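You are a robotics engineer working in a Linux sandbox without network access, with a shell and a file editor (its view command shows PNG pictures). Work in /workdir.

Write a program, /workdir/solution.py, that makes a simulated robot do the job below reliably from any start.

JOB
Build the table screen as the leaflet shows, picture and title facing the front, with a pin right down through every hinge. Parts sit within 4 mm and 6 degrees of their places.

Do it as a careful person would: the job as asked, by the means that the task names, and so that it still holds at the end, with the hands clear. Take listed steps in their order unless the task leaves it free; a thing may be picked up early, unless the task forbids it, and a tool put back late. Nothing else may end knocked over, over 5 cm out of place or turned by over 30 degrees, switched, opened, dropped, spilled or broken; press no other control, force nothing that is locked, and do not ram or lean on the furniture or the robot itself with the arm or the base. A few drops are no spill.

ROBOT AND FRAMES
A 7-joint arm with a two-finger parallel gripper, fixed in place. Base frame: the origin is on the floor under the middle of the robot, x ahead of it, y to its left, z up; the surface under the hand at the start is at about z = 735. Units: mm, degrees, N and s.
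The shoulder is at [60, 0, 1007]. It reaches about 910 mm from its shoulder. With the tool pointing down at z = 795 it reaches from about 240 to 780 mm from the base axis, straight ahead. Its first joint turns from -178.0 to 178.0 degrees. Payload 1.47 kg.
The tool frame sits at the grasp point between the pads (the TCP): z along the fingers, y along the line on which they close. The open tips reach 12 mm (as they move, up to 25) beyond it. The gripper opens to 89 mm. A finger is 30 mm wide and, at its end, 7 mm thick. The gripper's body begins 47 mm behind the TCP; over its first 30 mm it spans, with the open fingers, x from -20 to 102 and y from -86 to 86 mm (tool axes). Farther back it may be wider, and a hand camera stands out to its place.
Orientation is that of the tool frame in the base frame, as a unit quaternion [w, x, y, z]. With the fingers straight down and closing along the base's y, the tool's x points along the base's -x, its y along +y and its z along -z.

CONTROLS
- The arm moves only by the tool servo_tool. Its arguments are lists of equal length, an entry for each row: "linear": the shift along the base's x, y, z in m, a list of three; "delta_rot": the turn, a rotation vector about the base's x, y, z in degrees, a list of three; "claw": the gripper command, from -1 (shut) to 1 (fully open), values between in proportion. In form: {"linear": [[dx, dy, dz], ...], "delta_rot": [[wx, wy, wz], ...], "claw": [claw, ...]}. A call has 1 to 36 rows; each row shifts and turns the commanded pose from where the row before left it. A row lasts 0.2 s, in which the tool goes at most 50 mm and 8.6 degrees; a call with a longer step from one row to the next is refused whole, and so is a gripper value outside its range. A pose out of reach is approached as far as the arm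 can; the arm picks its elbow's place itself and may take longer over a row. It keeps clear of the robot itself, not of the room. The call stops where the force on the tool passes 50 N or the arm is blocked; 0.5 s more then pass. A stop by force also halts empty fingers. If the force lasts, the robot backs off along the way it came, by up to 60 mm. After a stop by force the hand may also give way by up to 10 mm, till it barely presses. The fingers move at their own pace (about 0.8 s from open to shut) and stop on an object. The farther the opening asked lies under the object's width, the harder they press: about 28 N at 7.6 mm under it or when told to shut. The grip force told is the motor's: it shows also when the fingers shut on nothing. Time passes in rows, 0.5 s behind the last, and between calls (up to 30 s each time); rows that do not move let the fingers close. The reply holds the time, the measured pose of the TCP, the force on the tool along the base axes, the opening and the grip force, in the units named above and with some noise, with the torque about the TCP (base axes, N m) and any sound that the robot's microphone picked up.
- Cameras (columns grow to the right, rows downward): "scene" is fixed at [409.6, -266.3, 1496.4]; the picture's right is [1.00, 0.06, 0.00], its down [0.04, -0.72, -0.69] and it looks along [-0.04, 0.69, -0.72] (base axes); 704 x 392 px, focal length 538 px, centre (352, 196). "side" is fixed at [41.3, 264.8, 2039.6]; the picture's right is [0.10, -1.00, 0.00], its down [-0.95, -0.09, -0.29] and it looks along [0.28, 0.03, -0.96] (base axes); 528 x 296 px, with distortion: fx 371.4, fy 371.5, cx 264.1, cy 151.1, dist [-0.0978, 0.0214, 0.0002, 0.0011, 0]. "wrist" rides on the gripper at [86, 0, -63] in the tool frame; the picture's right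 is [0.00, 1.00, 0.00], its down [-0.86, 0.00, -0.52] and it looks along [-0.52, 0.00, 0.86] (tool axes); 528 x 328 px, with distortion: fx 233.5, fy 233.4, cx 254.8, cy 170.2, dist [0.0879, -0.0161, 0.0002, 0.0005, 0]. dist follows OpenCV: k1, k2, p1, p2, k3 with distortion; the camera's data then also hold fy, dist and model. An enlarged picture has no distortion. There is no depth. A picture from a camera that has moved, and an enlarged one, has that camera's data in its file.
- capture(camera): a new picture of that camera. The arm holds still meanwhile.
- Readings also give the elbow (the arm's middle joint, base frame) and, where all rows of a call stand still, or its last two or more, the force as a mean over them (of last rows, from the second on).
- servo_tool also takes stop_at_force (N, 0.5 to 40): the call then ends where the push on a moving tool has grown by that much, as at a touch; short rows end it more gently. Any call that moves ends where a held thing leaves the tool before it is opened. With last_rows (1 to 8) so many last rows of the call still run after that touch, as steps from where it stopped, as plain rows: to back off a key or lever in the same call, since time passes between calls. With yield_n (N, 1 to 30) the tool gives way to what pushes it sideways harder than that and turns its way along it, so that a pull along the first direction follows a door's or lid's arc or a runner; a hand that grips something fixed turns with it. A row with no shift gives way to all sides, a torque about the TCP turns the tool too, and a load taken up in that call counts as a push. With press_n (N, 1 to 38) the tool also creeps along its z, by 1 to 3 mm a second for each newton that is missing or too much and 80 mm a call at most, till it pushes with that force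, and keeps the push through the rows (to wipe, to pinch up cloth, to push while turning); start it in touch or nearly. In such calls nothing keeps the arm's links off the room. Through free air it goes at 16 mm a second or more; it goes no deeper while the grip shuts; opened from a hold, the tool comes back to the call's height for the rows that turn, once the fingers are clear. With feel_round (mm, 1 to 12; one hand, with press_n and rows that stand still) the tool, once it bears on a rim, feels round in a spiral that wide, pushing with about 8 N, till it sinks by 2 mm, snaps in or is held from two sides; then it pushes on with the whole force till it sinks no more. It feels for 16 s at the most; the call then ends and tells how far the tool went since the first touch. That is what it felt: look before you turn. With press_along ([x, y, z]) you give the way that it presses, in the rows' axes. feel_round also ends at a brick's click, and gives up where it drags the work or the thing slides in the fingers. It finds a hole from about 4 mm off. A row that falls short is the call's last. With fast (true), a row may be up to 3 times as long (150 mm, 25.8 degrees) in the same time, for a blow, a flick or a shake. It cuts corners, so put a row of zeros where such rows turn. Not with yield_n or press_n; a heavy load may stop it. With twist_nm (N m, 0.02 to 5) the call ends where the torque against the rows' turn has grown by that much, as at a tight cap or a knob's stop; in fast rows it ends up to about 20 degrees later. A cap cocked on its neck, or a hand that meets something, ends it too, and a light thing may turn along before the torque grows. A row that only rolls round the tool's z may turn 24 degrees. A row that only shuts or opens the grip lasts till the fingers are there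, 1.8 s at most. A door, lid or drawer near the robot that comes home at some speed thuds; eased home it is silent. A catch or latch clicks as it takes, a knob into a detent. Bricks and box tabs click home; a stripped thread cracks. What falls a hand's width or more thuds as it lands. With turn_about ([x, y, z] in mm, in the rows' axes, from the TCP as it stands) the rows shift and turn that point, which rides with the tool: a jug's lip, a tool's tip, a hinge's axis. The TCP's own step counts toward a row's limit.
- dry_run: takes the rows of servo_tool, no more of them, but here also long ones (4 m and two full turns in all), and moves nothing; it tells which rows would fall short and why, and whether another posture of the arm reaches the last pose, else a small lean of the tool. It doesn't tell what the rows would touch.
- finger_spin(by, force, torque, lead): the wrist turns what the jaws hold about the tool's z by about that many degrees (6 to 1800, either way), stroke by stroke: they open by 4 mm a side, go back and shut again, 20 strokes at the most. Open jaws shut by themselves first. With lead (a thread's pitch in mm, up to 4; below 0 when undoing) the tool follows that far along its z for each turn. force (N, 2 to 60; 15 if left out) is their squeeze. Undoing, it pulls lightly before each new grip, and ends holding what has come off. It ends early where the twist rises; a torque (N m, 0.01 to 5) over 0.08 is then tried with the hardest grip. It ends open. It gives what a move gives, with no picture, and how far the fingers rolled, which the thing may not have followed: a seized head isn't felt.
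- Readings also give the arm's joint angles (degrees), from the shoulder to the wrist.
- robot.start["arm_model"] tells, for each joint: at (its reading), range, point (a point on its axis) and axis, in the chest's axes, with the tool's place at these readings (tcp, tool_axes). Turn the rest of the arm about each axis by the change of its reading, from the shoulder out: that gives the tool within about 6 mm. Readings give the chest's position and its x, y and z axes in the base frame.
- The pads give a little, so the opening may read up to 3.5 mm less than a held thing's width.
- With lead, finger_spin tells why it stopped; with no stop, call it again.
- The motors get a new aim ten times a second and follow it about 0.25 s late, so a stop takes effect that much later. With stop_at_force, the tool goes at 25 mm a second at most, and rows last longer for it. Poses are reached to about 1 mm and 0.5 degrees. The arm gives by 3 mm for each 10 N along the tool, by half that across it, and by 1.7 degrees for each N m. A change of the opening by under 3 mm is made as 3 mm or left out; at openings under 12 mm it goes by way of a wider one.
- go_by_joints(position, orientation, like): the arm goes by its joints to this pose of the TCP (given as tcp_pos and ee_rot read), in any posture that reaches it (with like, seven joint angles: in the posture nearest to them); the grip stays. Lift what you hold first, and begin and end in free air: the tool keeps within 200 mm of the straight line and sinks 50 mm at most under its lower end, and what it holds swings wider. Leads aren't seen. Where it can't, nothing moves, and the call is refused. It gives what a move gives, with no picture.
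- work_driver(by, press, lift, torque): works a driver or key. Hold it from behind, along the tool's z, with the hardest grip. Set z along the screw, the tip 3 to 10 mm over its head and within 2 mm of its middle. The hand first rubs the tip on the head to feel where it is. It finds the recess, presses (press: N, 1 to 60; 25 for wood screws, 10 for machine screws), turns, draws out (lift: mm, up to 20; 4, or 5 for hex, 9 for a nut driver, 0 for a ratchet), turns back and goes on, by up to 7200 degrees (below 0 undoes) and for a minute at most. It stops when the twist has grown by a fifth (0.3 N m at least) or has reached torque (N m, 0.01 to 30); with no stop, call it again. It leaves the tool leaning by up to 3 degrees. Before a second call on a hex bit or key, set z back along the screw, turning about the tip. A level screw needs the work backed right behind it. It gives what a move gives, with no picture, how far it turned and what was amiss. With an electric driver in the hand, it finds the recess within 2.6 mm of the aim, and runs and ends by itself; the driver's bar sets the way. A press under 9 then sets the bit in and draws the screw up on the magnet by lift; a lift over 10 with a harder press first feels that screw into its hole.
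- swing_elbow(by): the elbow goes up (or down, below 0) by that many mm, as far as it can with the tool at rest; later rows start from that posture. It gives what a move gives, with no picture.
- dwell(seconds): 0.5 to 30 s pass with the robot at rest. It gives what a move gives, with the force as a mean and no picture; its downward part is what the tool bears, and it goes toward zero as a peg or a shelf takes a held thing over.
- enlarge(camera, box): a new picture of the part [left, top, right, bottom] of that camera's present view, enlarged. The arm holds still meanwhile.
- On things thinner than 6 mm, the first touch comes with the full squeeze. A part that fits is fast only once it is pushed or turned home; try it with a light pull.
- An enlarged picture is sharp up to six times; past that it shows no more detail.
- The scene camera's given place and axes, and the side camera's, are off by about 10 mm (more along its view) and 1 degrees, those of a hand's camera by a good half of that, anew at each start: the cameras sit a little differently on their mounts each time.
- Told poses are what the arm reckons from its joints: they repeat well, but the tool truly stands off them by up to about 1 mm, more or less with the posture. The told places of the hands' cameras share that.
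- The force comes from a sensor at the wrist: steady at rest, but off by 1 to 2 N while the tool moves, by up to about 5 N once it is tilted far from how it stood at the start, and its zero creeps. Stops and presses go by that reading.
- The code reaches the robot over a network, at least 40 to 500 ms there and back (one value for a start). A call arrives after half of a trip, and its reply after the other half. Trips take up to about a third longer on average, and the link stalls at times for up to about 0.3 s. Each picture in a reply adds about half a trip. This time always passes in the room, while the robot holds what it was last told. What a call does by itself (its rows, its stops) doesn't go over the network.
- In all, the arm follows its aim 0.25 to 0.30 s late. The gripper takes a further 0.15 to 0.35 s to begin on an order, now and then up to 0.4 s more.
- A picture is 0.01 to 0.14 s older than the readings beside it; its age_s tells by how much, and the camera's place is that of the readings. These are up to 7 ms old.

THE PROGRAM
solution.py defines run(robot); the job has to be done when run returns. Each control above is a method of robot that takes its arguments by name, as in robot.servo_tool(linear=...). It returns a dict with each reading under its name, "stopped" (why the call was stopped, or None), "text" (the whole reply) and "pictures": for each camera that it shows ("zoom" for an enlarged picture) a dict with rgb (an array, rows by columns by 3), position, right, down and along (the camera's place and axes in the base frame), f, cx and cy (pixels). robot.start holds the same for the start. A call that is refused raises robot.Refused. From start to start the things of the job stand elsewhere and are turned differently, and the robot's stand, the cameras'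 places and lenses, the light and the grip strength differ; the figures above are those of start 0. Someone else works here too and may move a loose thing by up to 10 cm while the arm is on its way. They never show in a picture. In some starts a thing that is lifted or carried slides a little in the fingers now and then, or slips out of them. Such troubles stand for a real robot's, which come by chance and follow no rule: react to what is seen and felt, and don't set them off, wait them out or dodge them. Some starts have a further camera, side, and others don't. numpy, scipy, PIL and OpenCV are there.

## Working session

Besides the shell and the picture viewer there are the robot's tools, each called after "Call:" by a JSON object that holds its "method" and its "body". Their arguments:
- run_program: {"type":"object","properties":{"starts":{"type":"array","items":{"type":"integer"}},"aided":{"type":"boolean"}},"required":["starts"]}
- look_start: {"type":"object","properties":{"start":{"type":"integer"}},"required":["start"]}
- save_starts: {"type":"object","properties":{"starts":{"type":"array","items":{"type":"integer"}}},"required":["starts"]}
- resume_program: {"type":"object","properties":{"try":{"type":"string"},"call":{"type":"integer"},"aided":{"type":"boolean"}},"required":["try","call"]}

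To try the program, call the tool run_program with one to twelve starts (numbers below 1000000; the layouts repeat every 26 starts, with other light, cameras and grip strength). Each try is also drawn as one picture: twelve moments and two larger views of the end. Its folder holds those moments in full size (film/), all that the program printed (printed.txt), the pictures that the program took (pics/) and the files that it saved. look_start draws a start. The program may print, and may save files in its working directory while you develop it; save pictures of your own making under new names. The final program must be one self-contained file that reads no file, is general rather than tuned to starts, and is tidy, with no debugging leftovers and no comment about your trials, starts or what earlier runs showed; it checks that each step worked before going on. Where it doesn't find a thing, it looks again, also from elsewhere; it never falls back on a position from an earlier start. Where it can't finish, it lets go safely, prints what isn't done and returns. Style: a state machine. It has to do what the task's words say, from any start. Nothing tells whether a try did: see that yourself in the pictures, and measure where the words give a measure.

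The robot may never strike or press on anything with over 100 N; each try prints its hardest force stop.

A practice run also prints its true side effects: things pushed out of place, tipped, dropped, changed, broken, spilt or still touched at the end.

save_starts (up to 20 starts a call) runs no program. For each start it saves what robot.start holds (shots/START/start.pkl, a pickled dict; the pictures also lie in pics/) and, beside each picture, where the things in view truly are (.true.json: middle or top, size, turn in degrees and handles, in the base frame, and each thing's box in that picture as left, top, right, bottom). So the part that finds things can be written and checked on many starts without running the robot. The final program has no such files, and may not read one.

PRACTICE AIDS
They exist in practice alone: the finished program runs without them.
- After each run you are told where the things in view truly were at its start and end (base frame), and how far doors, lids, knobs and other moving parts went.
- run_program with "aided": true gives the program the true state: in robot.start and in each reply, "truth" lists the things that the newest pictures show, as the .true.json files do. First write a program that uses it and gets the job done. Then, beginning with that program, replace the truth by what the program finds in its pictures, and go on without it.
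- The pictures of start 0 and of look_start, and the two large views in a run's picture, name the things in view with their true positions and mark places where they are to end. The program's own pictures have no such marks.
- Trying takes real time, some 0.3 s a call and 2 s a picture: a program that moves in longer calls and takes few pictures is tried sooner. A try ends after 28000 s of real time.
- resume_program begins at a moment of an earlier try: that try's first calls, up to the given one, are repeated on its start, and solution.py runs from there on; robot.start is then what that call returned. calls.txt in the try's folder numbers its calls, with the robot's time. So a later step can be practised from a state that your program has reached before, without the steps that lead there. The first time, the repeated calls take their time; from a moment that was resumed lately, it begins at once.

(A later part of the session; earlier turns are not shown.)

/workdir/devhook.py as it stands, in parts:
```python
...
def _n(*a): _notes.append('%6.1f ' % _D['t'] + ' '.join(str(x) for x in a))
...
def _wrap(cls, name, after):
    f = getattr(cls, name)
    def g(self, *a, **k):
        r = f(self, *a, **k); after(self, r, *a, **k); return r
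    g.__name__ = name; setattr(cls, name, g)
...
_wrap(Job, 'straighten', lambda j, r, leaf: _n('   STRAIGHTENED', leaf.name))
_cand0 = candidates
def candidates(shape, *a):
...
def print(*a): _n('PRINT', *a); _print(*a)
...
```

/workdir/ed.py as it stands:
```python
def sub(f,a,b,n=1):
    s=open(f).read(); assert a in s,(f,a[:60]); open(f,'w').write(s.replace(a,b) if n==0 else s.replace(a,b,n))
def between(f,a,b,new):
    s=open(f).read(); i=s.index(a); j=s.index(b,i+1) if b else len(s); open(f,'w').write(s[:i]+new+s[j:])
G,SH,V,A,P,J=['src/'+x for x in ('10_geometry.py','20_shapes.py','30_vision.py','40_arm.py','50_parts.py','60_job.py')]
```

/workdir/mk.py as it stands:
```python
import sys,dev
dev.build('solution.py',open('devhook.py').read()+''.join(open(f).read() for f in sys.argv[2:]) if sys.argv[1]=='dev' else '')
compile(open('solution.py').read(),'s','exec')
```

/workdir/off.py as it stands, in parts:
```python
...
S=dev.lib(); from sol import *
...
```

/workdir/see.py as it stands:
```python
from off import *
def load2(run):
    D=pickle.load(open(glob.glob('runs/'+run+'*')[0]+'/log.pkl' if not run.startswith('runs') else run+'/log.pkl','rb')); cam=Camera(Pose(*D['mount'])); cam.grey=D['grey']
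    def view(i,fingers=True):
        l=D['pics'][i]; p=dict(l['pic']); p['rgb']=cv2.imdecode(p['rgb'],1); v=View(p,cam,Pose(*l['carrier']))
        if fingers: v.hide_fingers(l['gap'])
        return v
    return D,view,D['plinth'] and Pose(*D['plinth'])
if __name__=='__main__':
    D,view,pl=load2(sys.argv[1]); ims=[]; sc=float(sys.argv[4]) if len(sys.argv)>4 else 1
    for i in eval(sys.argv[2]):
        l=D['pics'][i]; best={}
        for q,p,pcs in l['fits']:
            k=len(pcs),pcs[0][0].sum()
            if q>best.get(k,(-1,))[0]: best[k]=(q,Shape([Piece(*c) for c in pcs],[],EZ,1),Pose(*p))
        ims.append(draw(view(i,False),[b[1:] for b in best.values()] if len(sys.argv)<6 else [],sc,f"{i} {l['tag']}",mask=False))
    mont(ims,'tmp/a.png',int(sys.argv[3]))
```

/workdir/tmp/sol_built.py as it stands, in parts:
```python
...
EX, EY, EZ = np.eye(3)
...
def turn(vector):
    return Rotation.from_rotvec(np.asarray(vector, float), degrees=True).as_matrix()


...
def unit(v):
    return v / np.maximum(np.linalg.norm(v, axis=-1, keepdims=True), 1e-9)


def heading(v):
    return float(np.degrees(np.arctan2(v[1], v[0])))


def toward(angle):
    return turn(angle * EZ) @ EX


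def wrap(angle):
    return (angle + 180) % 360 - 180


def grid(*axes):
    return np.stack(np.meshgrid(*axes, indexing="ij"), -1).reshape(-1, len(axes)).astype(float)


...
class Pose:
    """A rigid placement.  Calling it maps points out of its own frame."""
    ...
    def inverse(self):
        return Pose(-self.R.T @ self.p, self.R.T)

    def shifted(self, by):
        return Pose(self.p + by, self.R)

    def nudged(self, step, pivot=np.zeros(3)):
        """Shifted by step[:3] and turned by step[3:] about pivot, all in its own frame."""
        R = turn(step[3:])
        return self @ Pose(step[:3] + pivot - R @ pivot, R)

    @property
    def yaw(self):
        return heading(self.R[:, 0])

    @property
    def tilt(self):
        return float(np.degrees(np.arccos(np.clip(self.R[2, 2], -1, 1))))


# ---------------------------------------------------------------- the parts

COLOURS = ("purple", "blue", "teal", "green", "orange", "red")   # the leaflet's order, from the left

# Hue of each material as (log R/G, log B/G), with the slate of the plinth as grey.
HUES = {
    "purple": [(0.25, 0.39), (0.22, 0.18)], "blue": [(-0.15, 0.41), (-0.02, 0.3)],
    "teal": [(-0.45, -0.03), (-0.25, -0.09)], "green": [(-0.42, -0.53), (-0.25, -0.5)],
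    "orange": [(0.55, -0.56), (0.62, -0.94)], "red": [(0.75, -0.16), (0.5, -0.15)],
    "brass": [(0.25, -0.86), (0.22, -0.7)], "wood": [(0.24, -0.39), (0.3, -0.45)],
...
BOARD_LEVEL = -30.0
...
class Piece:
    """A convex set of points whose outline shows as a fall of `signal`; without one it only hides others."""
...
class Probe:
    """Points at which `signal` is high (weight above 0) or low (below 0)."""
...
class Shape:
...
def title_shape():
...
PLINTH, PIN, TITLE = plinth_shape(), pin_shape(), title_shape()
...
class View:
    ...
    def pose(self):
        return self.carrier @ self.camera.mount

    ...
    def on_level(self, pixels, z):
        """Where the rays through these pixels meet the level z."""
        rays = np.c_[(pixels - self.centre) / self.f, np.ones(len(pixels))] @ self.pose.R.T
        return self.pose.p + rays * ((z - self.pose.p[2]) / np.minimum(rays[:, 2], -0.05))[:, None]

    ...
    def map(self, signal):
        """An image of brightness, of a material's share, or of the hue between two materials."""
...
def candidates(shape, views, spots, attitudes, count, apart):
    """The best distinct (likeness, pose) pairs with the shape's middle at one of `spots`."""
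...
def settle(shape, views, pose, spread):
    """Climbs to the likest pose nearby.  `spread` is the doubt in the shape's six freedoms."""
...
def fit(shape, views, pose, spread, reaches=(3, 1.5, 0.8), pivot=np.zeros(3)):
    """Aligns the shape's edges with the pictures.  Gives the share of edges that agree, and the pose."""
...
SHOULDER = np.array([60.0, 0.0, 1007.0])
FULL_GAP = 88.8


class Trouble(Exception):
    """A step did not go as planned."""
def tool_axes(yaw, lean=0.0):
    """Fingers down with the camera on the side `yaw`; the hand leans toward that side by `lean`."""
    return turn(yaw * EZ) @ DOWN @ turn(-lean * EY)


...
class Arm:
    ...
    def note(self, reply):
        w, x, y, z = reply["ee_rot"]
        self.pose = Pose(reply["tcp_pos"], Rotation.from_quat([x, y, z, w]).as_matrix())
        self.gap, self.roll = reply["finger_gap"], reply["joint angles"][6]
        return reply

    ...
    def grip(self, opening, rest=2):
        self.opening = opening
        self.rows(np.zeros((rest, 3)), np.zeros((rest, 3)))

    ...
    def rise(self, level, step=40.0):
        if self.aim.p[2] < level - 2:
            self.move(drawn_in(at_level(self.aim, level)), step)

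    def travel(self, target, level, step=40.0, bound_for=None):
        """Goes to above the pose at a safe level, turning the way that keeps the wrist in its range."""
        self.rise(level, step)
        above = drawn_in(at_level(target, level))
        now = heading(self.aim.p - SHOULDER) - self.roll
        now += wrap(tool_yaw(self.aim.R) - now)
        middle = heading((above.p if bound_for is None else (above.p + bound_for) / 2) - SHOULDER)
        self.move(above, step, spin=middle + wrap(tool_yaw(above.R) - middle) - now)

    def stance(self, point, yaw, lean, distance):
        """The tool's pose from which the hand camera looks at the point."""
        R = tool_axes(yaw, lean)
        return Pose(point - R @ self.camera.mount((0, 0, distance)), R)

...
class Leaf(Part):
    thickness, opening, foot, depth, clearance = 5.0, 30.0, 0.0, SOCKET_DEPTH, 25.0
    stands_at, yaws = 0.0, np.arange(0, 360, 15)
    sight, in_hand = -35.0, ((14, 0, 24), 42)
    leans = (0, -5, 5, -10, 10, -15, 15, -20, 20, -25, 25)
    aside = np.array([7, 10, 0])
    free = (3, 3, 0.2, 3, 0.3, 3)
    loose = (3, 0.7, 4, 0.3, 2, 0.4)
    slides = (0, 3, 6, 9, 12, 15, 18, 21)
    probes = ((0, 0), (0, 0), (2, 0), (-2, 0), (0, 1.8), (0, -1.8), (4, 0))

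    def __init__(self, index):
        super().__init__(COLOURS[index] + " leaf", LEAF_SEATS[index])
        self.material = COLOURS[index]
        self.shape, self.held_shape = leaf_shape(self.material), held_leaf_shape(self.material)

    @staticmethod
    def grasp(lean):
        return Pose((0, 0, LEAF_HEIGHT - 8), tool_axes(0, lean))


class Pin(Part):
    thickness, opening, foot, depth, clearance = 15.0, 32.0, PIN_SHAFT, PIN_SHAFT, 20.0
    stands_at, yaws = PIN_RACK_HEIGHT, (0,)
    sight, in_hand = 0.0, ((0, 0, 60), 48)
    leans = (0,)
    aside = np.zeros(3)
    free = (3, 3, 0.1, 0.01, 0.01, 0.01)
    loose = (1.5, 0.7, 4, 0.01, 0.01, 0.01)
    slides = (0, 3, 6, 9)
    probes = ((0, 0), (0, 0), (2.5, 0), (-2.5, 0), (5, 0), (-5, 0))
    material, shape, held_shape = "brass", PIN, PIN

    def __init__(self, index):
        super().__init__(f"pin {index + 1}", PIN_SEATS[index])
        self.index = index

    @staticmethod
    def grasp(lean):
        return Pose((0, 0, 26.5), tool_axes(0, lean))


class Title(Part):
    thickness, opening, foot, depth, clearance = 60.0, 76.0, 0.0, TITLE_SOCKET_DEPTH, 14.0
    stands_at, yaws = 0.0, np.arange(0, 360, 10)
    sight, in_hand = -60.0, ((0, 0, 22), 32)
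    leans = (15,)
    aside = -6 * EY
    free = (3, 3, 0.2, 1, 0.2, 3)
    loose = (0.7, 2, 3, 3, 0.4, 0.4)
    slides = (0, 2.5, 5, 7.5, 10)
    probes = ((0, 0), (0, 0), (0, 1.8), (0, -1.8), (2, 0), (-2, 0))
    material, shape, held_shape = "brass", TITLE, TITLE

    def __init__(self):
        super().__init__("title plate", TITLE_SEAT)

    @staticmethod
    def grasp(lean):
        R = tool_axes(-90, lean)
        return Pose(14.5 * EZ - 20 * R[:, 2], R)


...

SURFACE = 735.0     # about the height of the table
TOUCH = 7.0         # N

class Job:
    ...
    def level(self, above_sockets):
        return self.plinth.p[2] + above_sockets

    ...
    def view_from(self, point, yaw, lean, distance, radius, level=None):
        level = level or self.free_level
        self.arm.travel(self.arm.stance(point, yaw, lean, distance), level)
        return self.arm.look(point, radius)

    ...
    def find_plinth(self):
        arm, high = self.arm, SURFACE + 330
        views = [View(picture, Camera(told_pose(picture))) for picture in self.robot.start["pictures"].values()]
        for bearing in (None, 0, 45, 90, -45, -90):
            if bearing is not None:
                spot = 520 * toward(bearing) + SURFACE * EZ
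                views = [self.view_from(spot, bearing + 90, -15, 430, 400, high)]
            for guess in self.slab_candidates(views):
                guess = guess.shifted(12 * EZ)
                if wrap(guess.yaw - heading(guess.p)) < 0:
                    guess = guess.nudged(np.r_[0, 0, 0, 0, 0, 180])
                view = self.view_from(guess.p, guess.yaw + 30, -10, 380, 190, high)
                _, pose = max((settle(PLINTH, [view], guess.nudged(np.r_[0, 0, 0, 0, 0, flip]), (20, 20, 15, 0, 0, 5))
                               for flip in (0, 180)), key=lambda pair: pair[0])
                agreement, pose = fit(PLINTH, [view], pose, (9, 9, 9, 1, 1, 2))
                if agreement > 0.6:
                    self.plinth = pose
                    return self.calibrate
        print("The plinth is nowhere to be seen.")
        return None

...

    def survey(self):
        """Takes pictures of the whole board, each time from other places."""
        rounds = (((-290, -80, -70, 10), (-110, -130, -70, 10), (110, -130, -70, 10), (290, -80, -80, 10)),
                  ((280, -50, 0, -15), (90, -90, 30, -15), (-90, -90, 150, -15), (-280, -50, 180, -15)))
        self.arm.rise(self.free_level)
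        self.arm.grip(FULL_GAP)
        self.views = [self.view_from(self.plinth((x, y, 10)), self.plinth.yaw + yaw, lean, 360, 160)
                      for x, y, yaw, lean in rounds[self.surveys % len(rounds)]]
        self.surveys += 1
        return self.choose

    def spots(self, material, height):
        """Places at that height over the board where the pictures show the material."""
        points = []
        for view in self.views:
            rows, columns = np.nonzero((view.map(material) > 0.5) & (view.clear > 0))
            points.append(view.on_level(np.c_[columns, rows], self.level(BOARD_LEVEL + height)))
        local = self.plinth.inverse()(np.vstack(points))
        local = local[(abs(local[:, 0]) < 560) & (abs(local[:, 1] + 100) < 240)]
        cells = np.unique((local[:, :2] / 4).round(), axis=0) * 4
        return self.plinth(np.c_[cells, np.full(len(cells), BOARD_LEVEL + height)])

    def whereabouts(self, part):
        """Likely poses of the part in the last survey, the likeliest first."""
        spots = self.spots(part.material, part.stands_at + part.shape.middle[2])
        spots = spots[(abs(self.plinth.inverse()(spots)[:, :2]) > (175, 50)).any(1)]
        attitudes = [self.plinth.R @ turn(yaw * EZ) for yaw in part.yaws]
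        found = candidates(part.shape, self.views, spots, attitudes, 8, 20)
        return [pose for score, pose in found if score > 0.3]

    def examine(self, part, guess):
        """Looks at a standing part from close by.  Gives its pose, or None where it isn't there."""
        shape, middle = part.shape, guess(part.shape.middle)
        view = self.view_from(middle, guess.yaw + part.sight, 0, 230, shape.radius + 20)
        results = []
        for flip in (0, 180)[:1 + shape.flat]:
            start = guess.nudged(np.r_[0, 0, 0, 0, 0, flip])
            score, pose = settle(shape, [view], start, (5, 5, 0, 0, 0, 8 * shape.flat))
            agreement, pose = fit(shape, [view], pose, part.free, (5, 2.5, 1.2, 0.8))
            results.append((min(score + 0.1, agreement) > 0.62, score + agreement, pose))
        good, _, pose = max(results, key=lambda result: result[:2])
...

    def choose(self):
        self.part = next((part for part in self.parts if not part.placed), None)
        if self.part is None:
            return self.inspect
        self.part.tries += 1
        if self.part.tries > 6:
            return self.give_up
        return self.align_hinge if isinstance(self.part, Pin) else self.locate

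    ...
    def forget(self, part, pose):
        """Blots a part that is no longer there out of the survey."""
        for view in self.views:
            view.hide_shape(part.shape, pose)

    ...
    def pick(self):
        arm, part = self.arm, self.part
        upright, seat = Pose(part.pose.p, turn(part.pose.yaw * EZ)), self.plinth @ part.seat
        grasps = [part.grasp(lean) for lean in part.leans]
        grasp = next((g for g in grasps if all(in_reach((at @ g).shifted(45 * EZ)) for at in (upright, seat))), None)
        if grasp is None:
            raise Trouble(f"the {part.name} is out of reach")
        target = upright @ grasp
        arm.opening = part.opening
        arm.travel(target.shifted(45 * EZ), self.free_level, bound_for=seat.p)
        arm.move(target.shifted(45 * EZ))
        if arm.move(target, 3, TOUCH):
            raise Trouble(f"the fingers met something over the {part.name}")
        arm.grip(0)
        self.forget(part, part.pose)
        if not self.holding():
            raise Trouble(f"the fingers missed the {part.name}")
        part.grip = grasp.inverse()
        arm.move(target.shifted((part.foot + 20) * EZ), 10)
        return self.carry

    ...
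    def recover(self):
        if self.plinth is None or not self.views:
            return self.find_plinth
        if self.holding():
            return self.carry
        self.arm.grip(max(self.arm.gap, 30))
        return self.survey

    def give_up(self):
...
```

View /workdir/tmp/a.png

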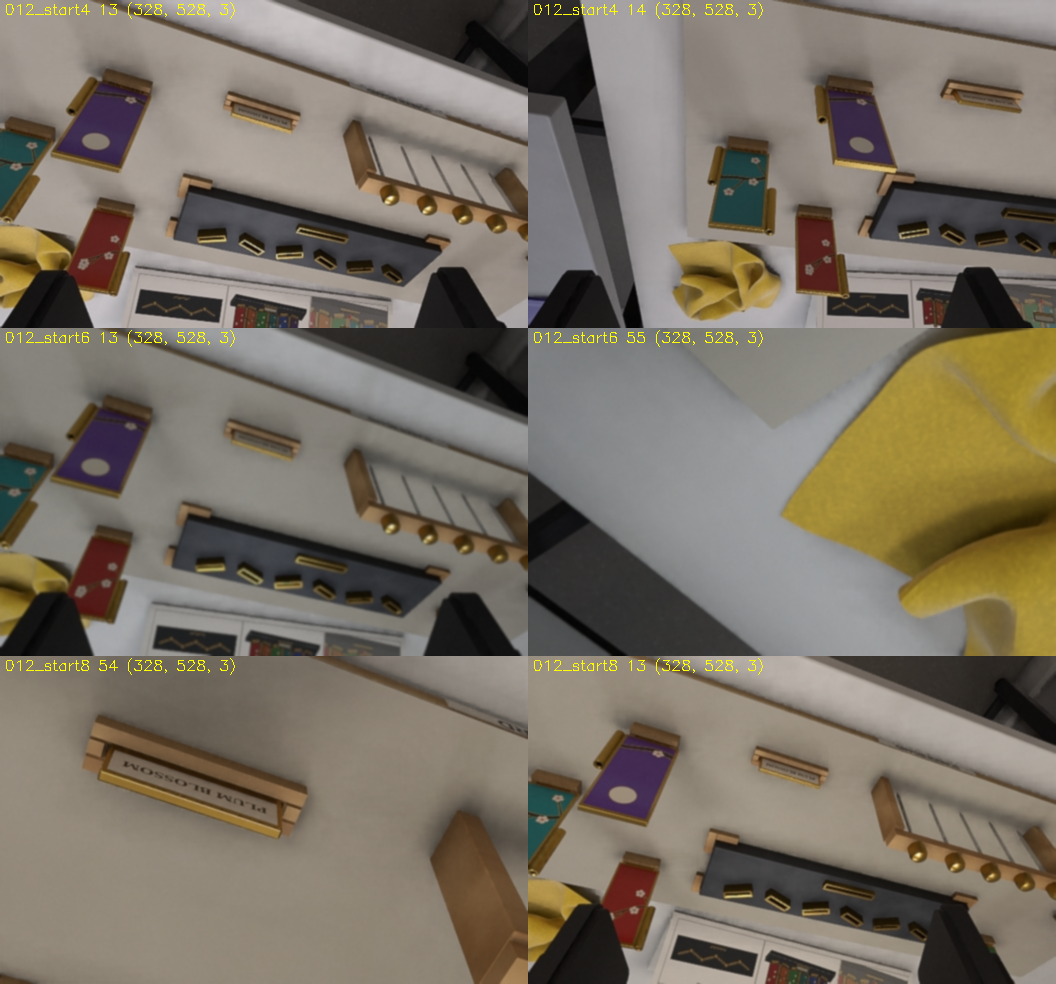

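```bash
cd /workdir && python3 - <<'E'
from ed import *
between(SH,'def title_shape():','PLINTH, PIN','''def title_shape():
    metal = ("brass", "grey")
    xs = np.linspace(-24, 24, 7)
    ring = np.vstack([grid(xs, [0], [33]), grid([-42, 42], [0], [4, 14, 24]), grid(xs, [-13, 13], [0])])
    return Shape(
        [Piece(grid([-29.7, 29.7], [-1.9, 1.9], [9, 24.8]), metal),
         Piece(grid([-31, 31], [-3, 3], [0, 9]), None),
         Piece(grid([-28, 28], [-1.9], [8.5, 23.5]), metal[::-1], -EY)],
        [Probe(grid(np.linspace(-28, 28, 15), [0], [24.8]), metal, 1), Probe(ring, metal, -1),
         Probe(grid(np.linspace(-34, 34, 9), [-7], [3, 7]), metal, 0.8, -EY),
         Probe(grid(xs, [-1.9], [14, 19]), metal, -0.8, -EY)],
        16 * EZ, 34, flat=True)


''')
E
cat > t_title.py <<'E'
from see import *
def spots(views,pl,material,height):
    P=[]
    for v in views:
        r,c=np.nonzero((v.map(material)>0.5)&(v.clear>0)); P.append(v.on_level(np.c_[c,r],pl.p[2]-30+height))
    l=pl.inverse()(np.vstack(P)); l=l[(abs(l[:,0])<400)&(abs(l[:,1]+55)<160)]; l=l[(abs(l[:,:2])>(175,50)).any(1)]
    c=np.unique((l[:,:2]/4).round(),axis=0)*4
    return pl(np.c_[c,np.full(len(c),-30+height)])
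for r in ('011_start0','012_start4','012_start5','012_start6','012_start8'):
    D,view,pl=load2(r); S=[i for i,l in enumerate(D['pics']) if 'survey' in l['tag']]
    for k in range(0,min(len(S),12),4):
        vs=[view(i) for i in S[k:k+4]]; t=time.time()
        sp=spots(vs,pl,("brass","grey"),16)
        c=candidates(TITLE,vs,sp,[pl.R@turn(y*EZ) for y in range(0,360,10)],4,20)
        print(r,k,len(sp),'%.1fs'%(time.time()-t),' | '.join('%.2f %s %d'%(s,pl.inverse()(p.p)[:2].round(),wrap(p.yaw-pl.yaw)) for s,p in c))
    for i,l in enumerate(D['pics']):
        if l['tag']=='examine title plate' and i<66:
            v=view(i); c=v.on_level(np.array([[264.,164.]]),pl.p[2]-14)[0]; out=[]
            for fl in (0,180):
                g=Pose(c-16*EZ,pl.R@turn(fl*EZ)); s,p=settle(TITLE,[v],g,(12,6,0,0,0,8)); q,p=fit(TITLE,[v],p,Title.free,(5,2.5,1.2,.8))
                out.append('s%.2f q%.2f %s %d front%.2f'%(s,q,pl.inverse()(p.p)[:2],wrap(p.yaw-pl.yaw),-unit(p.inverse()(v.pose.p))[1]))
            print('    ',i,pl.inverse()(c)[:2].round(),out)
E
python3 mk.py dev; python3 t_title.py
```

```text
011_start0 0 2950 2.0s 0.61 [324.  96.] 150 | 0.58 [384. 100.] -160 | 0.56 [344.  92.] -180 | 0.54 [340.   8.] 0
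011_start0 4 872 0.5s 0.59 [ 128. -160.] 0 | 0.45 [ 108. -164.] 10 | 0.42 [ 148. -160.] 0 | 0.30 [-12.  52.] 20
     54 [ -1. -32.] ['s1.06 q0.61 [  2.8 -38.4] 0 front0.37', 's0.99 q0.88 [  0.1 -29.9] -179 front-0.40']
     59 [396. 136.] ['s0.43 q0.03 [368.1 130.8] 15 front0.20', 's0.51 q0.19 [369.1 126.9] -173 front-0.27']
     60 [ 124. -164.] ['s0.88 q0.89 [ 124.8 -161.4] 0 front-0.38', 's0.71 q0.27 [ 127.7 -176.5] 179 front0.43']
012_start4 0 3937 2.4s 0.65 [-400.    4.] 130 | 0.59 [364.  80.] 10 | 0.59 [-388.  -12.] 130 | 0.58 [336. -80.] -180
012_start4 4 1124 0.7s 0.66 [ 132. -160.] 0 | 0.43 [ 108. -164.] 10 | 0.37 [ 156. -160.] 0 | 0.35 [24. 52.] -20
012_start4 8 2697 1.7s 0.66 [ 32. 104.] 80 | 0.62 [324.  92.] 150 | 0.59 [64. 52.] 130 | 0.56 [308. 104.] 120
     54 [ 100. -164.] ['s1.05 q0.89 [ 124.8 -165.5] 0 front0.43', 's0.76 q0.92 [ 124.8 -168.4] 179 front-0.41']
     55 [398.  71.] ['s0.00 q0.00 [398.5  71.4] -1 front-0.05', 's-0.00 q0.00 [398.9  70.6] -178 front0.07']
     56 [408. 106.] ['s0.69 q0.25 [370.1 101.4] 17 front0.45', 's0.65 q0.07 [376.6 106. ] -159 front-0.42']
     61 [ 128. -164.] ['s0.91 q0.59 [ 124.9 -163. ] -4 front-0.38', 's0.68 q0.27 [ 130.3 -176.6] 179 front0.43']
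     62 [399. 135.] ['s0.40 q0.03 [364.7 127.3] 13 front0.27', 's0.47 q0.15 [365.7 123.6] -174 front-0.32']
     63 [-8. 64.] ['s0.54 q0.26 [-55.   88.5] -24 front0.36', 's0.52 q0.59 [-41.9  70.4] 156 front-0.34']
012_start5 0 3889 2.4s 0.70 [-236. -156.] -180 | 0.58 [348.  28.] 80 | 0.57 [320.  96.] 150 | 0.55 [-236.   12.] -180
012_start5 4 1128 0.6s 0.64 [ 132. -160.] 0 | 0.51 [-188.   52.] 20 | 0.48 [ 108. -164.] 10 | 0.41 [ 152. -164.] -10
012_start5 8 2726 1.6s 0.64 [88. 52.] 120 | 0.63 [324.  92.] 150 | 0.62 [64. 52.] 130 | 0.54 [388.  96.] -160
     63 [ 128. -165.] ['s0.89 q0.88 [ 124.1 -161.5] 0 front-0.37', 's0.68 q0.27 [ 126.1 -176.2] 179 front0.41']
     64 [399. 132.] ['s0.39 q0.03 [365.3 125.8] 18 front0.29', 's0.45 q0.10 [367.1 121.3] -176 front-0.42']
     65 [ 8. 61.] ['s0.47 q0.34 [29.3 71.4] -25 front0.26', 's0.45 q0.52 [ 3.6 66.5] -154 front-0.44']
012_start6 0 3650 2.2s 0.66 [-236. -156.] -180 | 0.60 [328.  96.] 160 | 0.59 [308. 104.] 100 | 0.52 [388.  96.] -150
012_start6 4 1015 0.6s 0.65 [ 128. -160.] 0 | 0.42 [ 148. -164.] -10 | 0.42 [ 108. -164.] 10 | 0.34 [24. 56.] -20
012_start6 8 2657 1.5s 0.64 [324.  92.] 150 | 0.63 [88. 52.] 120 | 0.59 [308. 104.] 130 | 0.58 [64. 52.] 130
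     55 [403. 119.] ['s0.51 q0.27 [372.7 107.3] 18 front0.39', 's0.47 q0.08 [379.  112.2] -159 front-0.37']
     60 [ 128. -164.] ['s0.79 q0.98 [ 125.1 -164.7] 0 front-0.39', 's0.68 q0.27 [ 128.4 -176.5] 179 front0.42']
     61 [394. 124.] ['s0.31 q0.08 [370.8 127.3] 15 front0.06', 's0.44 q0.18 [370.1 130.8] -171 front-0.15']
     62 [152.  64.] ['s0.31 q0.17 [136.5  56.9] 0 front0.39', 's0.10 q0.08 [132.6  62.9] -176 front-0.42']
012_start8 0 3875 2.2s 0.70 [-400.    4.] 130 | 0.70 [-336.  -56.] 20 | 0.62 [-384.   44.] -160 | 0.62 [-236. -156.] -180
012_start8 4 1126 0.7s 0.66 [ 128. -160.] 0 | 0.49 [ 108. -164.] 10 | 0.46 [ 148. -160.] 0 | 0.35 [20. 56.] -20
012_start8 8 2835 1.7s 0.75 [64. 52.] -100 | 0.72 [ 28. 104.] 80 | 0.67 [72. 88.] -69 | 0.65 [320.  96.] 140
     54 [ 100. -164.] ['s0.83 q0.86 [ 124.6 -165.6] 0 front0.41', 's0.62 q0.98 [ 124.7 -165.4] -179 front-0.41']
     55 [392. 104.] ['s0.02 q0.00 [393.7 102.1] -2 front0.33', 's0.48 q0.14 [368.2 122.7] -171 front-0.30']
     56 [407.  47.] ['s0.00 q0.00 [409.6  49.4] -11 front-0.05', 's0.00 q0.00 [409.3  46.6] -179 front0.14']
     61 [ 129. -164.] ['s0.95 q0.86 [ 124. -162.] 0 front-0.37', 's0.73 q0.13 [ 125.2 -174.8] 175 front0.39']
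     62 [400. 135.] ['s0.42 q0.03 [365.5 129.2] 14 front0.25', 's0.50 q0.18 [367.1 124.1] -174 front-0.32']
     63 [ 8. 60.] ['s0.49 q0.23 [28.8 67.9] -18 front0.31', 's0.45 q0.54 [ 0.9 66.9] -154 front-0.45']
```

```bash
cd /workdir && python3 - <<'E'
from ed import *
sub(SH,'''         Probe(grid(xs, [-1.9], [14, 19]), metal, -0.8, -EY)],''','''         Probe(grid(xs, [-1.9], [14, 19]), metal, -0.8, -EY),
         Probe(grid(xs, [1.9], [14, 19]), metal, 0.3, EY), Probe(ring, metal, -0.3, EY)],''')
# arm
sub(A,'''        self.gap, self.roll = reply["finger_gap"], reply["joint angles"][6]
''','''        self.gap, self.joints = reply["finger_gap"], reply["joint angles"]
''')
sub(A,'''        now = heading(self.aim.p - SHOULDER) - self.roll
''','''        now = heading(self.aim.p - SHOULDER) - self.joints[6]
''')
sub(A,'''    def stance(self''','''    @property
    def twisted(self):
        """Near the end of the wrist's range the servo lets the elbow drift round."""
        return abs(self.joints[2]) > 45

    def untwist(self):
        """Brings the arm back to a plain posture, high above the table."""
        self.note(self.robot.swing_elbow(by=150))
        self.aim = self.pose
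        self.rise(HIGH)
        bearing, roll = heading(self.aim.p - SHOULDER), float(np.clip(self.joints[6], -90, 90))
        target = Pose(SHOULDER * (1, 1, 0) + 420 * toward(bearing) + HIGH * EZ, tool_axes(bearing - roll))
        x, y, z, w = Rotation.from_matrix(target.R).as_quat().tolist()
        self.note(self.robot.go_by_joints(position=target.p.tolist(), orientation=[w, x, y, z],
                                          like=[bearing, 0, 0, 100, 0, 80, roll]))
        self.aim = self.pose

    def stance(self''')
sub(A,'FULL_GAP = 88.8\n','''FULL_GAP = 88.8
SURFACE = 735.0         # about the height of the table
HIGH = SURFACE + 330    # at this height the hand clears everything on it
''')
sub(J,'SURFACE = 735.0     # about the height of the table\n','')
sub(J,'arm, high = self.arm, SURFACE + 330\n        views','views')
sub(J,'400, high)','400, HIGH)'); sub(J,'190, high)','190, HIGH)')
sub(J,'''        level = level or self.free_level
        self.arm.travel(self.arm.stance(point, yaw, lean, distance), level)
''','''        if self.arm.twisted:
            self.arm.untwist()
        self.arm.travel(self.arm.stance(point, yaw, lean, distance), level or self.free_level)
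''')
between(J,'    def survey(self):','    def choose(self)','''    def survey(self):
        """Takes pictures of the whole board; from other places each time that nothing came of it."""
        rounds = (((-290, -80, -110, 10), (-110, -130, -130, 10), (110, -130, -50, 10), (290, -80, -70, 10)),
                  ((280, -50, 0, -15), (90, -90, 30, -15), (-90, -90, 150, -15), (-280, -50, 180, -15)))
        self.arm.rise(self.free_level)
        self.arm.grip(FULL_GAP)
        self.views = [self.view_from(self.plinth((x, y, 10)), self.plinth.yaw + yaw, lean, 360, 160)
                      for x, y, yaw, lean in rounds[self.surveys % len(rounds)]]
        for part in self.parts:
            if part.placed:
                self.forget(part, part.pose)
        self.surveys += 1
        return self.choose

    def spots(self, material, height):
        """Places at that height over the board where the pictures show the material."""
        points = []
        for view in self.views:
            rows, columns = np.nonzero((view.map(material) > 0.5) & (view.clear > 0))
            points.append(view.on_level(np.c_[columns, rows], self.level(BOARD_LEVEL + height)))
        local = self.plinth.inverse()(np.vstack(points))
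        local = local[(abs(local[:, 0]) < 420) & (abs(local[:, 1] + 70) < 170)]
        cells = np.unique((local[:, :2] / 4).round(), axis=0) * 4
        return self.plinth(np.c_[cells, np.full(len(cells), BOARD_LEVEL + height)])

    def whereabouts(self, part):
        """Likely poses of the part in the last survey, the likeliest first."""
        spots = self.spots(part.material, part.stands_at + part.shape.middle[2])
        spots = spots[(abs(self.plinth.inverse()(spots)[:, :2]) > (175, 50)).any(1)]
        attitudes = [self.plinth.R @ turn(yaw * EZ) for yaw in part.yaws]
        found = candidates(part.shape, self.views, spots, attitudes, 8, 2 * part.shape.radius ** 0.8)
        return [pose for score, pose in found if score > 0.3]

    def examine(self, part, guess):
        """Looks at a standing part from close by.  Gives its pose, or None where it isn't there."""
        shape = part.shape
        for _ in range(3):
            view = self.view_from(guess(shape.middle), guess.yaw + part.sight, 0, 230, shape.radius + 20)
            results = []
            for flip in (0, 180)[:1 + shape.flat]:
                score, pose = settle(shape, [view], guess.nudged(np.r_[0, 0, 0, 0, 0, flip]), part.vague)
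                agreement, pose = fit(shape, [view], pose, part.free, (5, 2.5, 1.2, 0.8))
                results.append((score + agreement / 2, score, agreement, pose))
            _, score, agreement, pose = max(results, key=lambda result: result[0])
            if score < 0.5 or agreement < 0.35:
                return None
            if np.linalg.norm(pose.p - guess.p) < 12 and abs(wrap(pose.yaw - guess.yaw)) < 25 and agreement > part.sure:
                return pose
            guess = pose
        return None

''')
sub(J,'''        self.part.tries += 1
        if self.part.tries > 6:''','''        if self.part is self.parts[-1] and not self.surveys:
            return self.survey
        self.part.tries += 1
        if self.part.tries > 6:''')
sub(J,'''        part.grip = grasp.inverse()
''','''        part.grip, self.surveys = grasp.inverse(), 0
''')
sub(J,'''        self.arm.grip(max(self.arm.gap, 30))
        return self.survey''','''        self.arm.grip(max(self.arm.gap, 30))
        self.arm.untwist()
        return self.survey''')
sub(J,'''        if self.plinth is None or not self.views:
''','''        if self.plinth is None or not self.views:
            self.arm.untwist()
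''')
sub(P,'''    free = (3, 3, 0.2, 3, 0.3, 3)
''','''    vague, sure = (5, 5, 0, 0, 0, 8), 0.62
    free = (3, 3, 0.2, 3, 0.3, 3)
''')
sub(P,'''    free = (3, 3, 0.1, 0.01, 0.01, 0.01)
''','''    vague, sure = (5, 5, 0, 0, 0, 0), 0.5
    free = (3, 3, 0.1, 0.01, 0.01, 0.01)
''')
sub(P,'''    free = (3, 3, 0.2, 1, 0.2, 3)
''','''    vague, sure = (10, 5, 0, 0, 0, 8), 0.7
    free = (3, 3, 0.2, 1, 0.2, 3)
''')
sub(P,'''    material, shape, held_shape = "brass", TITLE, TITLE''','''    material, shape, held_shape = ("brass", "grey"), TITLE, TITLE''')
sub(J,'2 * part.shape.radius ** 0.8','max(20, part.shape.radius)')
sub('devhook.py',"_cand0 = candidates","_wrap(Arm, 'untwist', lambda a, r: _n('UNTWIST', a.joints))\n_cand0 = candidates")
E
python3 mk.py dev
```

```text
(no output)
```

Call:
{"method": "run_program", "body": {"starts": [9,10,13,14], "aided": true}}

```text
start 9: the program ran to its end; ended at 667 s after 325 calls; force stops 0; side effects: none; picture: runs/014_start9/film.png
truly, at the start (base frame, mm): purple screen leaf middle [599.0, 94.0, 803.0], turned -45.0 degrees; blue screen leaf middle [245.0, 568.0, 803.0], turned -45.0 degrees; teal screen leaf middle [716.0, 98.0, 803.0], turned -45.0 degrees; green screen leaf middle [369.0, 571.0, 803.0], turned -45.0 degrees; orange screen leaf middle [242.0, 451.0, 803.0], turned -45.0 degrees; red screen leaf middle [712.0, 228.0, 803.0], turned -45.0 degrees; hinge pin middle [303.0, 357.0, 797.0], turned -45.0 degrees; hinge pin middle [330.0, 330.0, 797.0], turned -45.0 degrees; hinge pin middle [357.0, 303.0, 797.0], turned -45.0 degrees; hinge pin middle [384.0, 276.0, 797.0], turned -45.0 degrees; hinge pin middle [411.0, 250.0, 797.0], turned -45.0 degrees; title plate middle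 [496.0, 175.0, 759.0], turned -45.0 degrees; screen board middle [486.0, 342.0, 782.0], turned -45.0 degrees; slate plinth middle [525.0, 380.0, 762.0], turned -45.0 degrees
truly, at the end (base frame, mm): purple screen leaf middle [445.0, 474.0, 821.0], turned -70.0 degrees; blue screen leaf middle [480.0, 443.0, 821.0], turned -20.0 degrees; teal screen leaf middle [515.0, 407.0, 821.0], turned -70.0 degrees; green screen leaf middle [551.0, 371.0, 821.0], turned -19.0 degrees; orange screen leaf middle [587.0, 335.0, 821.0], turned -70.0 degrees; red screen leaf middle [619.0, 301.0, 821.0], turned -20.0 degrees; hinge pin middle [454.0, 452.0, 845.0], turned -46.0 degrees; hinge pin middle [597.0, 309.0, 845.0], turned -44.0 degrees; hinge pin middle [578.0, 362.0, 845.0], turned -44.0 degrees; hinge pin middle [506.0, 433.0, 845.0], turned -45.0 degrees; hinge pin middle [525.0, 380.0, 845.0], turned -43.0 degrees; title plate middle [501.0, 357.0, 777.0], turned -45.0 degrees; screen board middle [486.0, 342.0, 782.0], turned -45.0 degrees; slate plinth middle [525.0, 380.0, 762.0], turned -45.0 degrees; screen leaflet middle [609.0, 628.0, 868.0], turned -40.0 degrees
The screen is built.

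start 10: the program ran to its end; ended at 767 s after 347 calls; force stops 0; side effects: none; picture: runs/014_start10/film.png
truly, at the start (base frame, mm): purple screen leaf middle [528.0, 94.0, 803.0], turned -45.0 degrees; blue screen leaf middle [175.0, 568.0, 803.0], turned -45.0 degrees; teal screen leaf middle [645.0, 98.0, 803.0], turned -45.0 degrees; green screen leaf middle [298.0, 571.0, 803.0], turned -45.0 degrees; orange screen leaf middle [171.0, 451.0, 803.0], turned -45.0 degrees; red screen leaf middle [642.0, 228.0, 803.0], turned -45.0 degrees; hinge pin middle [233.0, 357.0, 797.0], turned -45.0 degrees; hinge pin middle [260.0, 330.0, 797.0], turned -45.0 degrees; hinge pin middle [286.0, 303.0, 797.0], turned -45.0 degrees; hinge pin middle [313.0, 276.0, 797.0], turned -45.0 degrees; hinge pin middle [340.0, 250.0, 797.0], turned -45.0 degrees; title plate middle [426.0, 175.0, 759.0], turned -45.0 degrees; screen board middle [415.0, 342.0, 782.0], turned -45.0 degrees; slate plinth middle [454.0, 380.0, 762.0], turned -45.0 degrees
truly, at the end (base frame, mm): purple screen leaf middle [374.0, 475.0, 821.0], turned -69.0 degrees; blue screen leaf middle [409.0, 443.0, 821.0], turned -20.0 degrees; teal screen leaf middle [445.0, 407.0, 821.0], turned -70.0 degrees; green screen leaf middle [481.0, 371.0, 821.0], turned -20.0 degrees; orange screen leaf middle [516.0, 335.0, 821.0], turned -70.0 degrees; red screen leaf middle [548.0, 301.0, 821.0], turned -20.0 degrees; hinge pin middle [435.0, 434.0, 845.0], turned -54.0 degrees; hinge pin middle [507.0, 362.0, 845.0], turned -30.0 degrees; hinge pin middle [526.0, 309.0, 845.0], turned -45.0 degrees; hinge pin middle [454.0, 382.0, 845.0], turned -45.0 degrees; hinge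 pin middle [383.0, 453.0, 845.0], turned -45.0 degrees; title plate middle [430.0, 357.0, 777.0], turned -45.0 degrees; screen board middle [415.0, 342.0, 782.0], turned -45.0 degrees; slate plinth middle [454.0, 380.0, 762.0], turned -45.0 degrees; screen leaflet middle [648.0, 546.0, 868.0], turned -37.0 degrees
carry: stopped in row 6: the held thing left the tool; the commanded pose is now the measured one
The screen is built.

start 13: the program ran to its end; ended at 790 s after 341 calls; force stops 0; side effects: none; picture: runs/014_start13/film.png
truly, at the start (base frame, mm): purple screen leaf middle [493.0, 130.0, 803.0], turned -45.0 degrees; blue screen leaf middle [139.0, 603.0, 803.0], turned -45.0 degrees; teal screen leaf middle [610.0, 133.0, 803.0], turned -45.0 degrees; green screen leaf middle [263.0, 607.0, 803.0], turned -45.0 degrees; orange screen leaf middle [136.0, 486.0, 803.0], turned -45.0 degrees; red screen leaf middle [606.0, 263.0, 803.0], turned -45.0 degrees; hinge pin middle [197.0, 392.0, 797.0], turned -45.0 degrees; hinge pin middle [224.0, 366.0, 797.0], turned -45.0 degrees; hinge pin middle [251.0, 339.0, 797.0], turned -45.0 degrees; hinge pin middle [278.0, 312.0, 797.0], turned -45.0 degrees; hinge pin middle [305.0, 285.0, 797.0], turned -45.0 degrees; title plate middle [390.0, 211.0, 759.0], turned -45.0 degrees; screen board middle [380.0, 377.0, 782.0], turned -45.0 degrees; slate plinth middle [419.0, 416.0, 762.0], turned -45.0 degrees
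truly, at the end (base frame, mm): purple screen leaf middle [339.0, 510.0, 821.0], turned -69.0 degrees; blue screen leaf middle [373.0, 478.0, 821.0], turned -19.0 degrees; teal screen leaf middle [409.0, 442.0, 821.0], turned -70.0 degrees; green screen leaf middle [445.0, 407.0, 821.0], turned -20.0 degrees; orange screen leaf middle [481.0, 371.0, 821.0], turned -69.0 degrees; red screen leaf middle [513.0, 336.0, 821.0], turned -20.0 degrees; hinge pin middle [347.0, 487.0, 845.0], turned -44.0 degrees; hinge pin middle [471.0, 397.0, 845.0], turned -45.0 degrees; hinge pin middle [419.0, 416.0, 845.0], turned -45.0 degrees; hinge pin middle [491.0, 344.0, 845.0], turned -45.0 degrees; hinge pin middle [400.0, 468.0, 845.0], turned -45.0 degrees; title plate middle [395.0, 392.0, 777.0], turned -45.0 degrees; screen board middle [380.0, 377.0, 782.0], turned -45.0 degrees; slate plinth middle [419.0, 416.0, 762.0], turned -45.0 degrees; screen leaflet middle [573.0, 628.0, 868.0], turned -51.0 degrees
The screen is built.

start 14: the program ran to its end; ended at 781 s after 325 calls; force stops 0; side effects: none; picture: runs/014_start14/film.png
truly, at the start (base frame, mm): purple screen leaf middle [634.0, 59.0, 803.0], turned -45.0 degrees; blue screen leaf middle [281.0, 532.0, 803.0], turned -45.0 degrees; teal screen leaf middle [751.0, 62.0, 803.0], turned -45.0 degrees; green screen leaf middle [404.0, 536.0, 803.0], turned -45.0 degrees; orange screen leaf middle [277.0, 416.0, 803.0], turned -45.0 degrees; red screen leaf middle [748.0, 193.0, 803.0], turned -45.0 degrees; hinge pin middle [339.0, 322.0, 797.0], turned -45.0 degrees; hinge pin middle [366.0, 295.0, 797.0], turned -45.0 degrees; hinge pin middle [392.0, 268.0, 797.0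], turned -45.0 degrees; hinge pin middle [419.0, 241.0, 797.0], turned -45.0 degrees; hinge pin middle [446.0, 214.0, 797.0], turned -45.0 degrees; title plate middle [532.0, 140.0, 759.0], turned -45.0 degrees; screen board middle [521.0, 306.0, 782.0], turned -45.0 degrees; slate plinth middle [560.0, 345.0, 762.0], turned -45.0 degrees
truly, at the end (base frame, mm): purple screen leaf middle [481.0, 439.0, 821.0], turned -70.0 degrees; blue screen leaf middle [515.0, 408.0, 821.0], turned -19.0 degrees; teal screen leaf middle [551.0, 372.0, 821.0], turned -70.0 degrees; green screen leaf middle [587.0, 336.0, 821.0], turned -20.0 degrees; orange screen leaf middle [623.0, 300.0, 821.0], turned -70.0 degrees; red screen leaf middle [654.0, 265.0, 821.0], turned -20.0 degrees; hinge pin middle [489.0, 417.0, 845.0], turned -44.0 degrees; hinge pin middle [633.0, 273.0, 845.0], turned -45.0 degrees; hinge pin middle [613.0, 326.0, 845.0], turned -44.0 degrees; hinge pin middle [541.0, 398.0, 845.0], turned -44.0 degrees; hinge pin middle [561.0, 345.0, 845.0], turned -45.0 degrees; title plate middle [537.0, 322.0, 777.0], turned -45.0 degrees; slate plinth middle [560.0, 345.0, 762.0], turned -45.0 degrees; screen board middle [521.0, 306.0, 782.0], turned -45.0 degrees; screen leaflet middle [649.0, 579.0, 868.0], turned -48.0 degrees
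The screen is built.
```

```bash
cd /workdir && python3 summ.py 014 -s | cut -c1-220
```

```text
== runs/014_start10
 2.4 TEXT ['out of reach, approached as far as the arm can: row 1'] [33.8, -16.2, -24.3, 120.7, -6.8, 74.3, -167.8]
 6.3 UNTWIST [16.0, -11.7, -8.7, 113.2, -1.9, 78.3, -88.2]
 280.7 TEXT ['stopped in row 6: the held thing left the tool; the commanded pose is now the measured one'] [49.1, -0.6, 27.0, 119.8, 0.3, 60.3, 121.3]
 280.7 PRINT carry: stopped in row 6: the held thing left the tool; the commanded pose is now the measured one
 283.6 TEXT ['out of reach, approached as far as the arm can: row 1'] [49.1, -0.6, 27.1, 119.7, 0.2, 60.4, 121.3]
 287.2 UNTWIST [72.4, -11.6, 3.4, 113.2, 0.7, 78.3, 89.4]
 318.0 survey #31
 350.6 measure #33 slid [ 0.5 0. -16.1 0.1 1. 0.1] seat [0. 0.1 0. ] TRUE [-0.3 0.1 -1.7] tilt 0
 391.4 measure #36 slid [ 1.4 0. -5.2 0.1 -0.6 0.1] seat [-0.3 0.1 -0. ] TRUE [ 0.3 -0.5 -0.3] tilt 1
 647.5 TEXT ['out of reach, approached as far as the arm can: row 1'] [47.0, -5.4, 45.2, 114.9, -5.6, 65.5, -110.4]
 650.7 UNTWIST [87.2, -11.6, 2.2, 113.1, 0.6, 78.5, -90.5]
 668.0 survey #62
 678.8 examine title plate #63 [c0.72,0.61,0.43,0.43,0.42,0.30,0.28,0.28 s0.43 0.19 s0.07 0.82] [328. 92. -30.] None 
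 682.3 examine title plate #64 [s0.00 0.00 s0.02 0.00] [388. 100. -30.] None 
 722.5 touch at [0.5 0.3 6.1]
 725.7 measure #67 slid [-0.1 -0.2 -0.2 0.4 -0.1 0.2] seat [0. 0. 0.] TRUE [-0.4 1.7 0.1] tilt 0
 731.2 touch at [-0.2 -0.3 5.6]
 734.4 measure #68 slid [-0.1 -0.2 -0.1 0.4 -0.1 0.2] seat [0. 0. 0.] TRUE [-0.1 1.5 -0.1] tilt 1
 740.0 touch at [0.4 2.4 6.8]
 743.2 measure #69 slid [-0.1 -0.2 -0.1 0.5 -0.1 0.3] seat [0. 0. 0.] TRUE [-0. 1.4 0.3] tilt 0
 755.2 TEXT ['out of reach, approached as far as the arm can: row 1'] [-101.7, -12.1, 146.2, 131.8, 15.8, 24.4, 167.6]
 760.8 UNTWIST [40.0, -11.8, 3.5, 113.3, 0.7, 78.2, 89.4]
== runs/014_start13
 211.3 touch at [0.6 0.7 3.9]
 215.8 measure #23 slid [ 0.5 -0.2 -3.5 -0.2 0.4 0.1] seat [ 0.6 0.4 -0. ] TRUE [-1.5 0.2 -0.6] tilt 1
 387.5 examine pin 1 #36 [c0.64,0.63,0.62,0.60,0.53,0.49,0.48,0.45 s0.00 0.00] [ 0. -60. 52.] None 
 630.9 TEXT ['out of reach, approached as far as the arm can: row 1'] [49.1, 4.6, 51.0, 107.5, -14.6, 67.5, -99.5]
 634.7 UNTWIST [91.3, -11.6, 2.8, 113.1, 0.4, 78.4, -90.4]
 652.5 survey #59
 664.0 examine title plate #60 [c0.72,0.58,0.47,0.43,0.38,0.33,0.31,0.27 s0.25 0.16 s0.07 0.83] [336. 92. -30.] None 
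 667.4 examine title plate #61 [s0.05 0.00 s0.02 0.00] [388. 96. -30.] None 
 674.6 examine title plate #62 [s0.15 0.18 s0.29 0.53] [-336. -76. -30.] None 
 696.0 survey #66
 742.1 touch at [0.2 0.1 5.5]
 745.5 measure #69 slid [-0.1 -0.5 -0.1 -0.1 -0.2 -0. ] seat [0. 0. 0.] TRUE [-0. 0.9 0.5] tilt 1
 751.7 touch at [-0.1 0. 5.5]
 755.0 measure #70 slid [-0.1 -0.6 0. -0.1 -0.3 -0. ] seat [0. 0. 0.] TRUE [0.4 1. 0. ] tilt 0
 761.0 touch at [-0.1 2.8 6.8]
 764.4 measure #71 slid [-0.1 -0.6 0.1 -0. -0.4 -0. ] seat [0. 0. 0.] TRUE [ 0.6 1.4 -0.3] tilt 0
 777.4 TEXT ['out of reach, approached as far as the arm can: row 1'] [-92.3, -12.5, 142.8, 132.3, 14.9, 23.2, 173.9]
 783.0 UNTWIST [47.5, -11.4, 1.9, 113.0, 0.3, 78.5, 89.7]
== runs/014_start14
 2.4 TEXT ['out of reach, approached as far as the arm can: row 1'] [36.1, -16.5, -26.1, 120.8, -7.4, 74.2, -167.0]
 6.7 UNTWIST [13.9, -11.6, -6.7, 113.1, -1.4, 78.5, -88.8]
 174.1 touch at [ 1.1 1.3 10.9]
 178.4 measure #20 slid [-0.4 -0. -0.7 0.1 0.6 -0.1] seat [ 0.1 0.1 -0. ] TRUE [-0.3 0.6 0.1] tilt 1
 678.2 survey #58
 690.1 examine title plate #59 [c0.73,0.65,0.53,0.42,0.42,0.33,0.31,0.26 s0.00 0.00 s0.01 0.00] [328. 96. -30.] None 
 694.0 examine title plate #60 [s0.01 0.00 s0.02 0.00] [392. 100. -30.] None 
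 736.6 touch at [-0. -0. 5.7]
 740.2 measure #63 slid [-0.2 -0.5 0.3 0.6 -0.1 0. ] seat [0. 0. 0.] TRUE [ 0.9 1.5 -0.5] tilt 1
 746.9 touch at [0.1 0.2 5.5]
 750.4 measure #64 slid [-0.3 -0.5 0.2 0.4 -0. 0.1] seat [0. 0. 0.] TRUE [ 0.7 1. -0.4] tilt 1
 757.1 touch at [0.1 2.1 7. ]
 760.6 measure #65 slid [-0.2 -0.5 0.3 0.6 -0. 0.1] seat [0. 0. 0.] TRUE [ 0.2 0.9 -0.5] tilt 1
== runs/014_start9
 11.1 TEXT ['out of reach, approached as far as the arm can: row 1'] [62.9, 27.9, -15.9, 87.8, -2.7, 65.7, -85.4]
 14.9 UNTWIST [55.3, -11.9, -7.5, 113.3, -1.6, 78.2, -86.2]
 43.2 TEXT ['out of reach, approached as far as the arm can: row 1'] [50.0, 13.8, -24.5, 87.4, 5.9, 80.0, 110.0]
 45.8 UNTWIST [26.6, -11.6, 2.2, 113.2, 0.6, 78.4, 89.5]
 574.2 survey #57
 585.2 examine title plate #58 [c0.72,0.64,0.55,0.42,0.41,0.34,0.32,0.32 s0.02 0.00 s0.01 0.00] [340. 92. -30.] None 
 587.9 examine title plate #59 [s0.02 0.00 s0.02 0.00] [396. 100. -30.] None 
 589.5 TEXT ['out of reach, approached as far as the arm can: row 1'] [3.4, 53.5, 25.3, 45.9, -20.2, 83.8, -73.2]
 593.8 UNTWIST [19.0, -11.7, -4.3, 113.2, -0.9, 78.4, -73.2]
 631.1 touch at [ 0.1 -0.9 4.5]
 634.2 measure #62 slid [ 0. -1. 0.4 0.1 -0.4 -0.1] seat [0. 0. 0.] TRUE [0.4 1.3 0.5] tilt 0
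 639.3 touch at [ 0.3 -0.1 5.9]
 642.3 measure #63 slid [ 0. -1. 0.5 0.2 -0.4 -0.1] seat [0. 0. 0.] TRUE [-0.3 1.3 0.8] tilt 0
 647.5 touch at [-0.4 2.6 7.2]
 650.4 measure #64 slid [ 0. -1. 0.5 0.2 -0.4 -0.2] seat [0. 0. 0.] TRUE [0.1 1.1 0.5] tilt 0
yaw 4 [-44.98] sd [0.04]
exam leaf 25 [0.  0.3 0. ] sd [0.44 0.3  0.15]
slid leaf 22 [ 0.3  0.  -0.6  0.   0.2  0.   0.1  0.1  0. ] sd [0.44 0.15 0.52 0.15 0.3  0.07 0.22 0.3  0.  ]
held leaf 22 [-0.3   0.15  0.25] sd [0.3  0.22 0.81]
touch leaf 6 [0.4 0.6 1.7] sd [0.52 0.44 2.66]
slid leafR 4 [ 0.45  0.2  -0.45  0.1   0.2   0.    0.15  0.1   0.  ] sd [0.67 0.   0.15 0.   0.07 0.   0.3  0.   0.  ]
held leafR 4 [-0.05 -0.25  0.6 ] sd [0.37 0.15 0.74]
exam pin 20 [0.3  0.15 0.15] sd [0.37 0.44 0.22]
slid pin 20 [-0.05 -0.1  -0.8   0.   -0.1   0.    0.2   0.35  0.  ] sd [0.37 0.07 0.3  0.   0.15 0.   0.37 0.22 0.52]
held pin 20 [0.1  0.05 0.5 ] sd [0.37 0.22 0.52]
exam title 4 [ 0.25  0.2  -0.3 ] sd [0.44 0.15 0.22]
slid title 16 [-0.1  -0.5   0.15  0.25 -0.15  0.05  0.    0.    0.  ] sd [0.07 0.3  0.37 0.3  0.15 0.07 0.   0.   0.  ]
held title 16 [0.15 1.3  0.05] sd [0.37 0.3  0.67]
touch title 14 [0.1  0.05 5.65] sd [0.3  0.96 1.18]
touch pin 2 [-0.6   0.85 -0.95] sd [0.44 0.37 0.07]
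```

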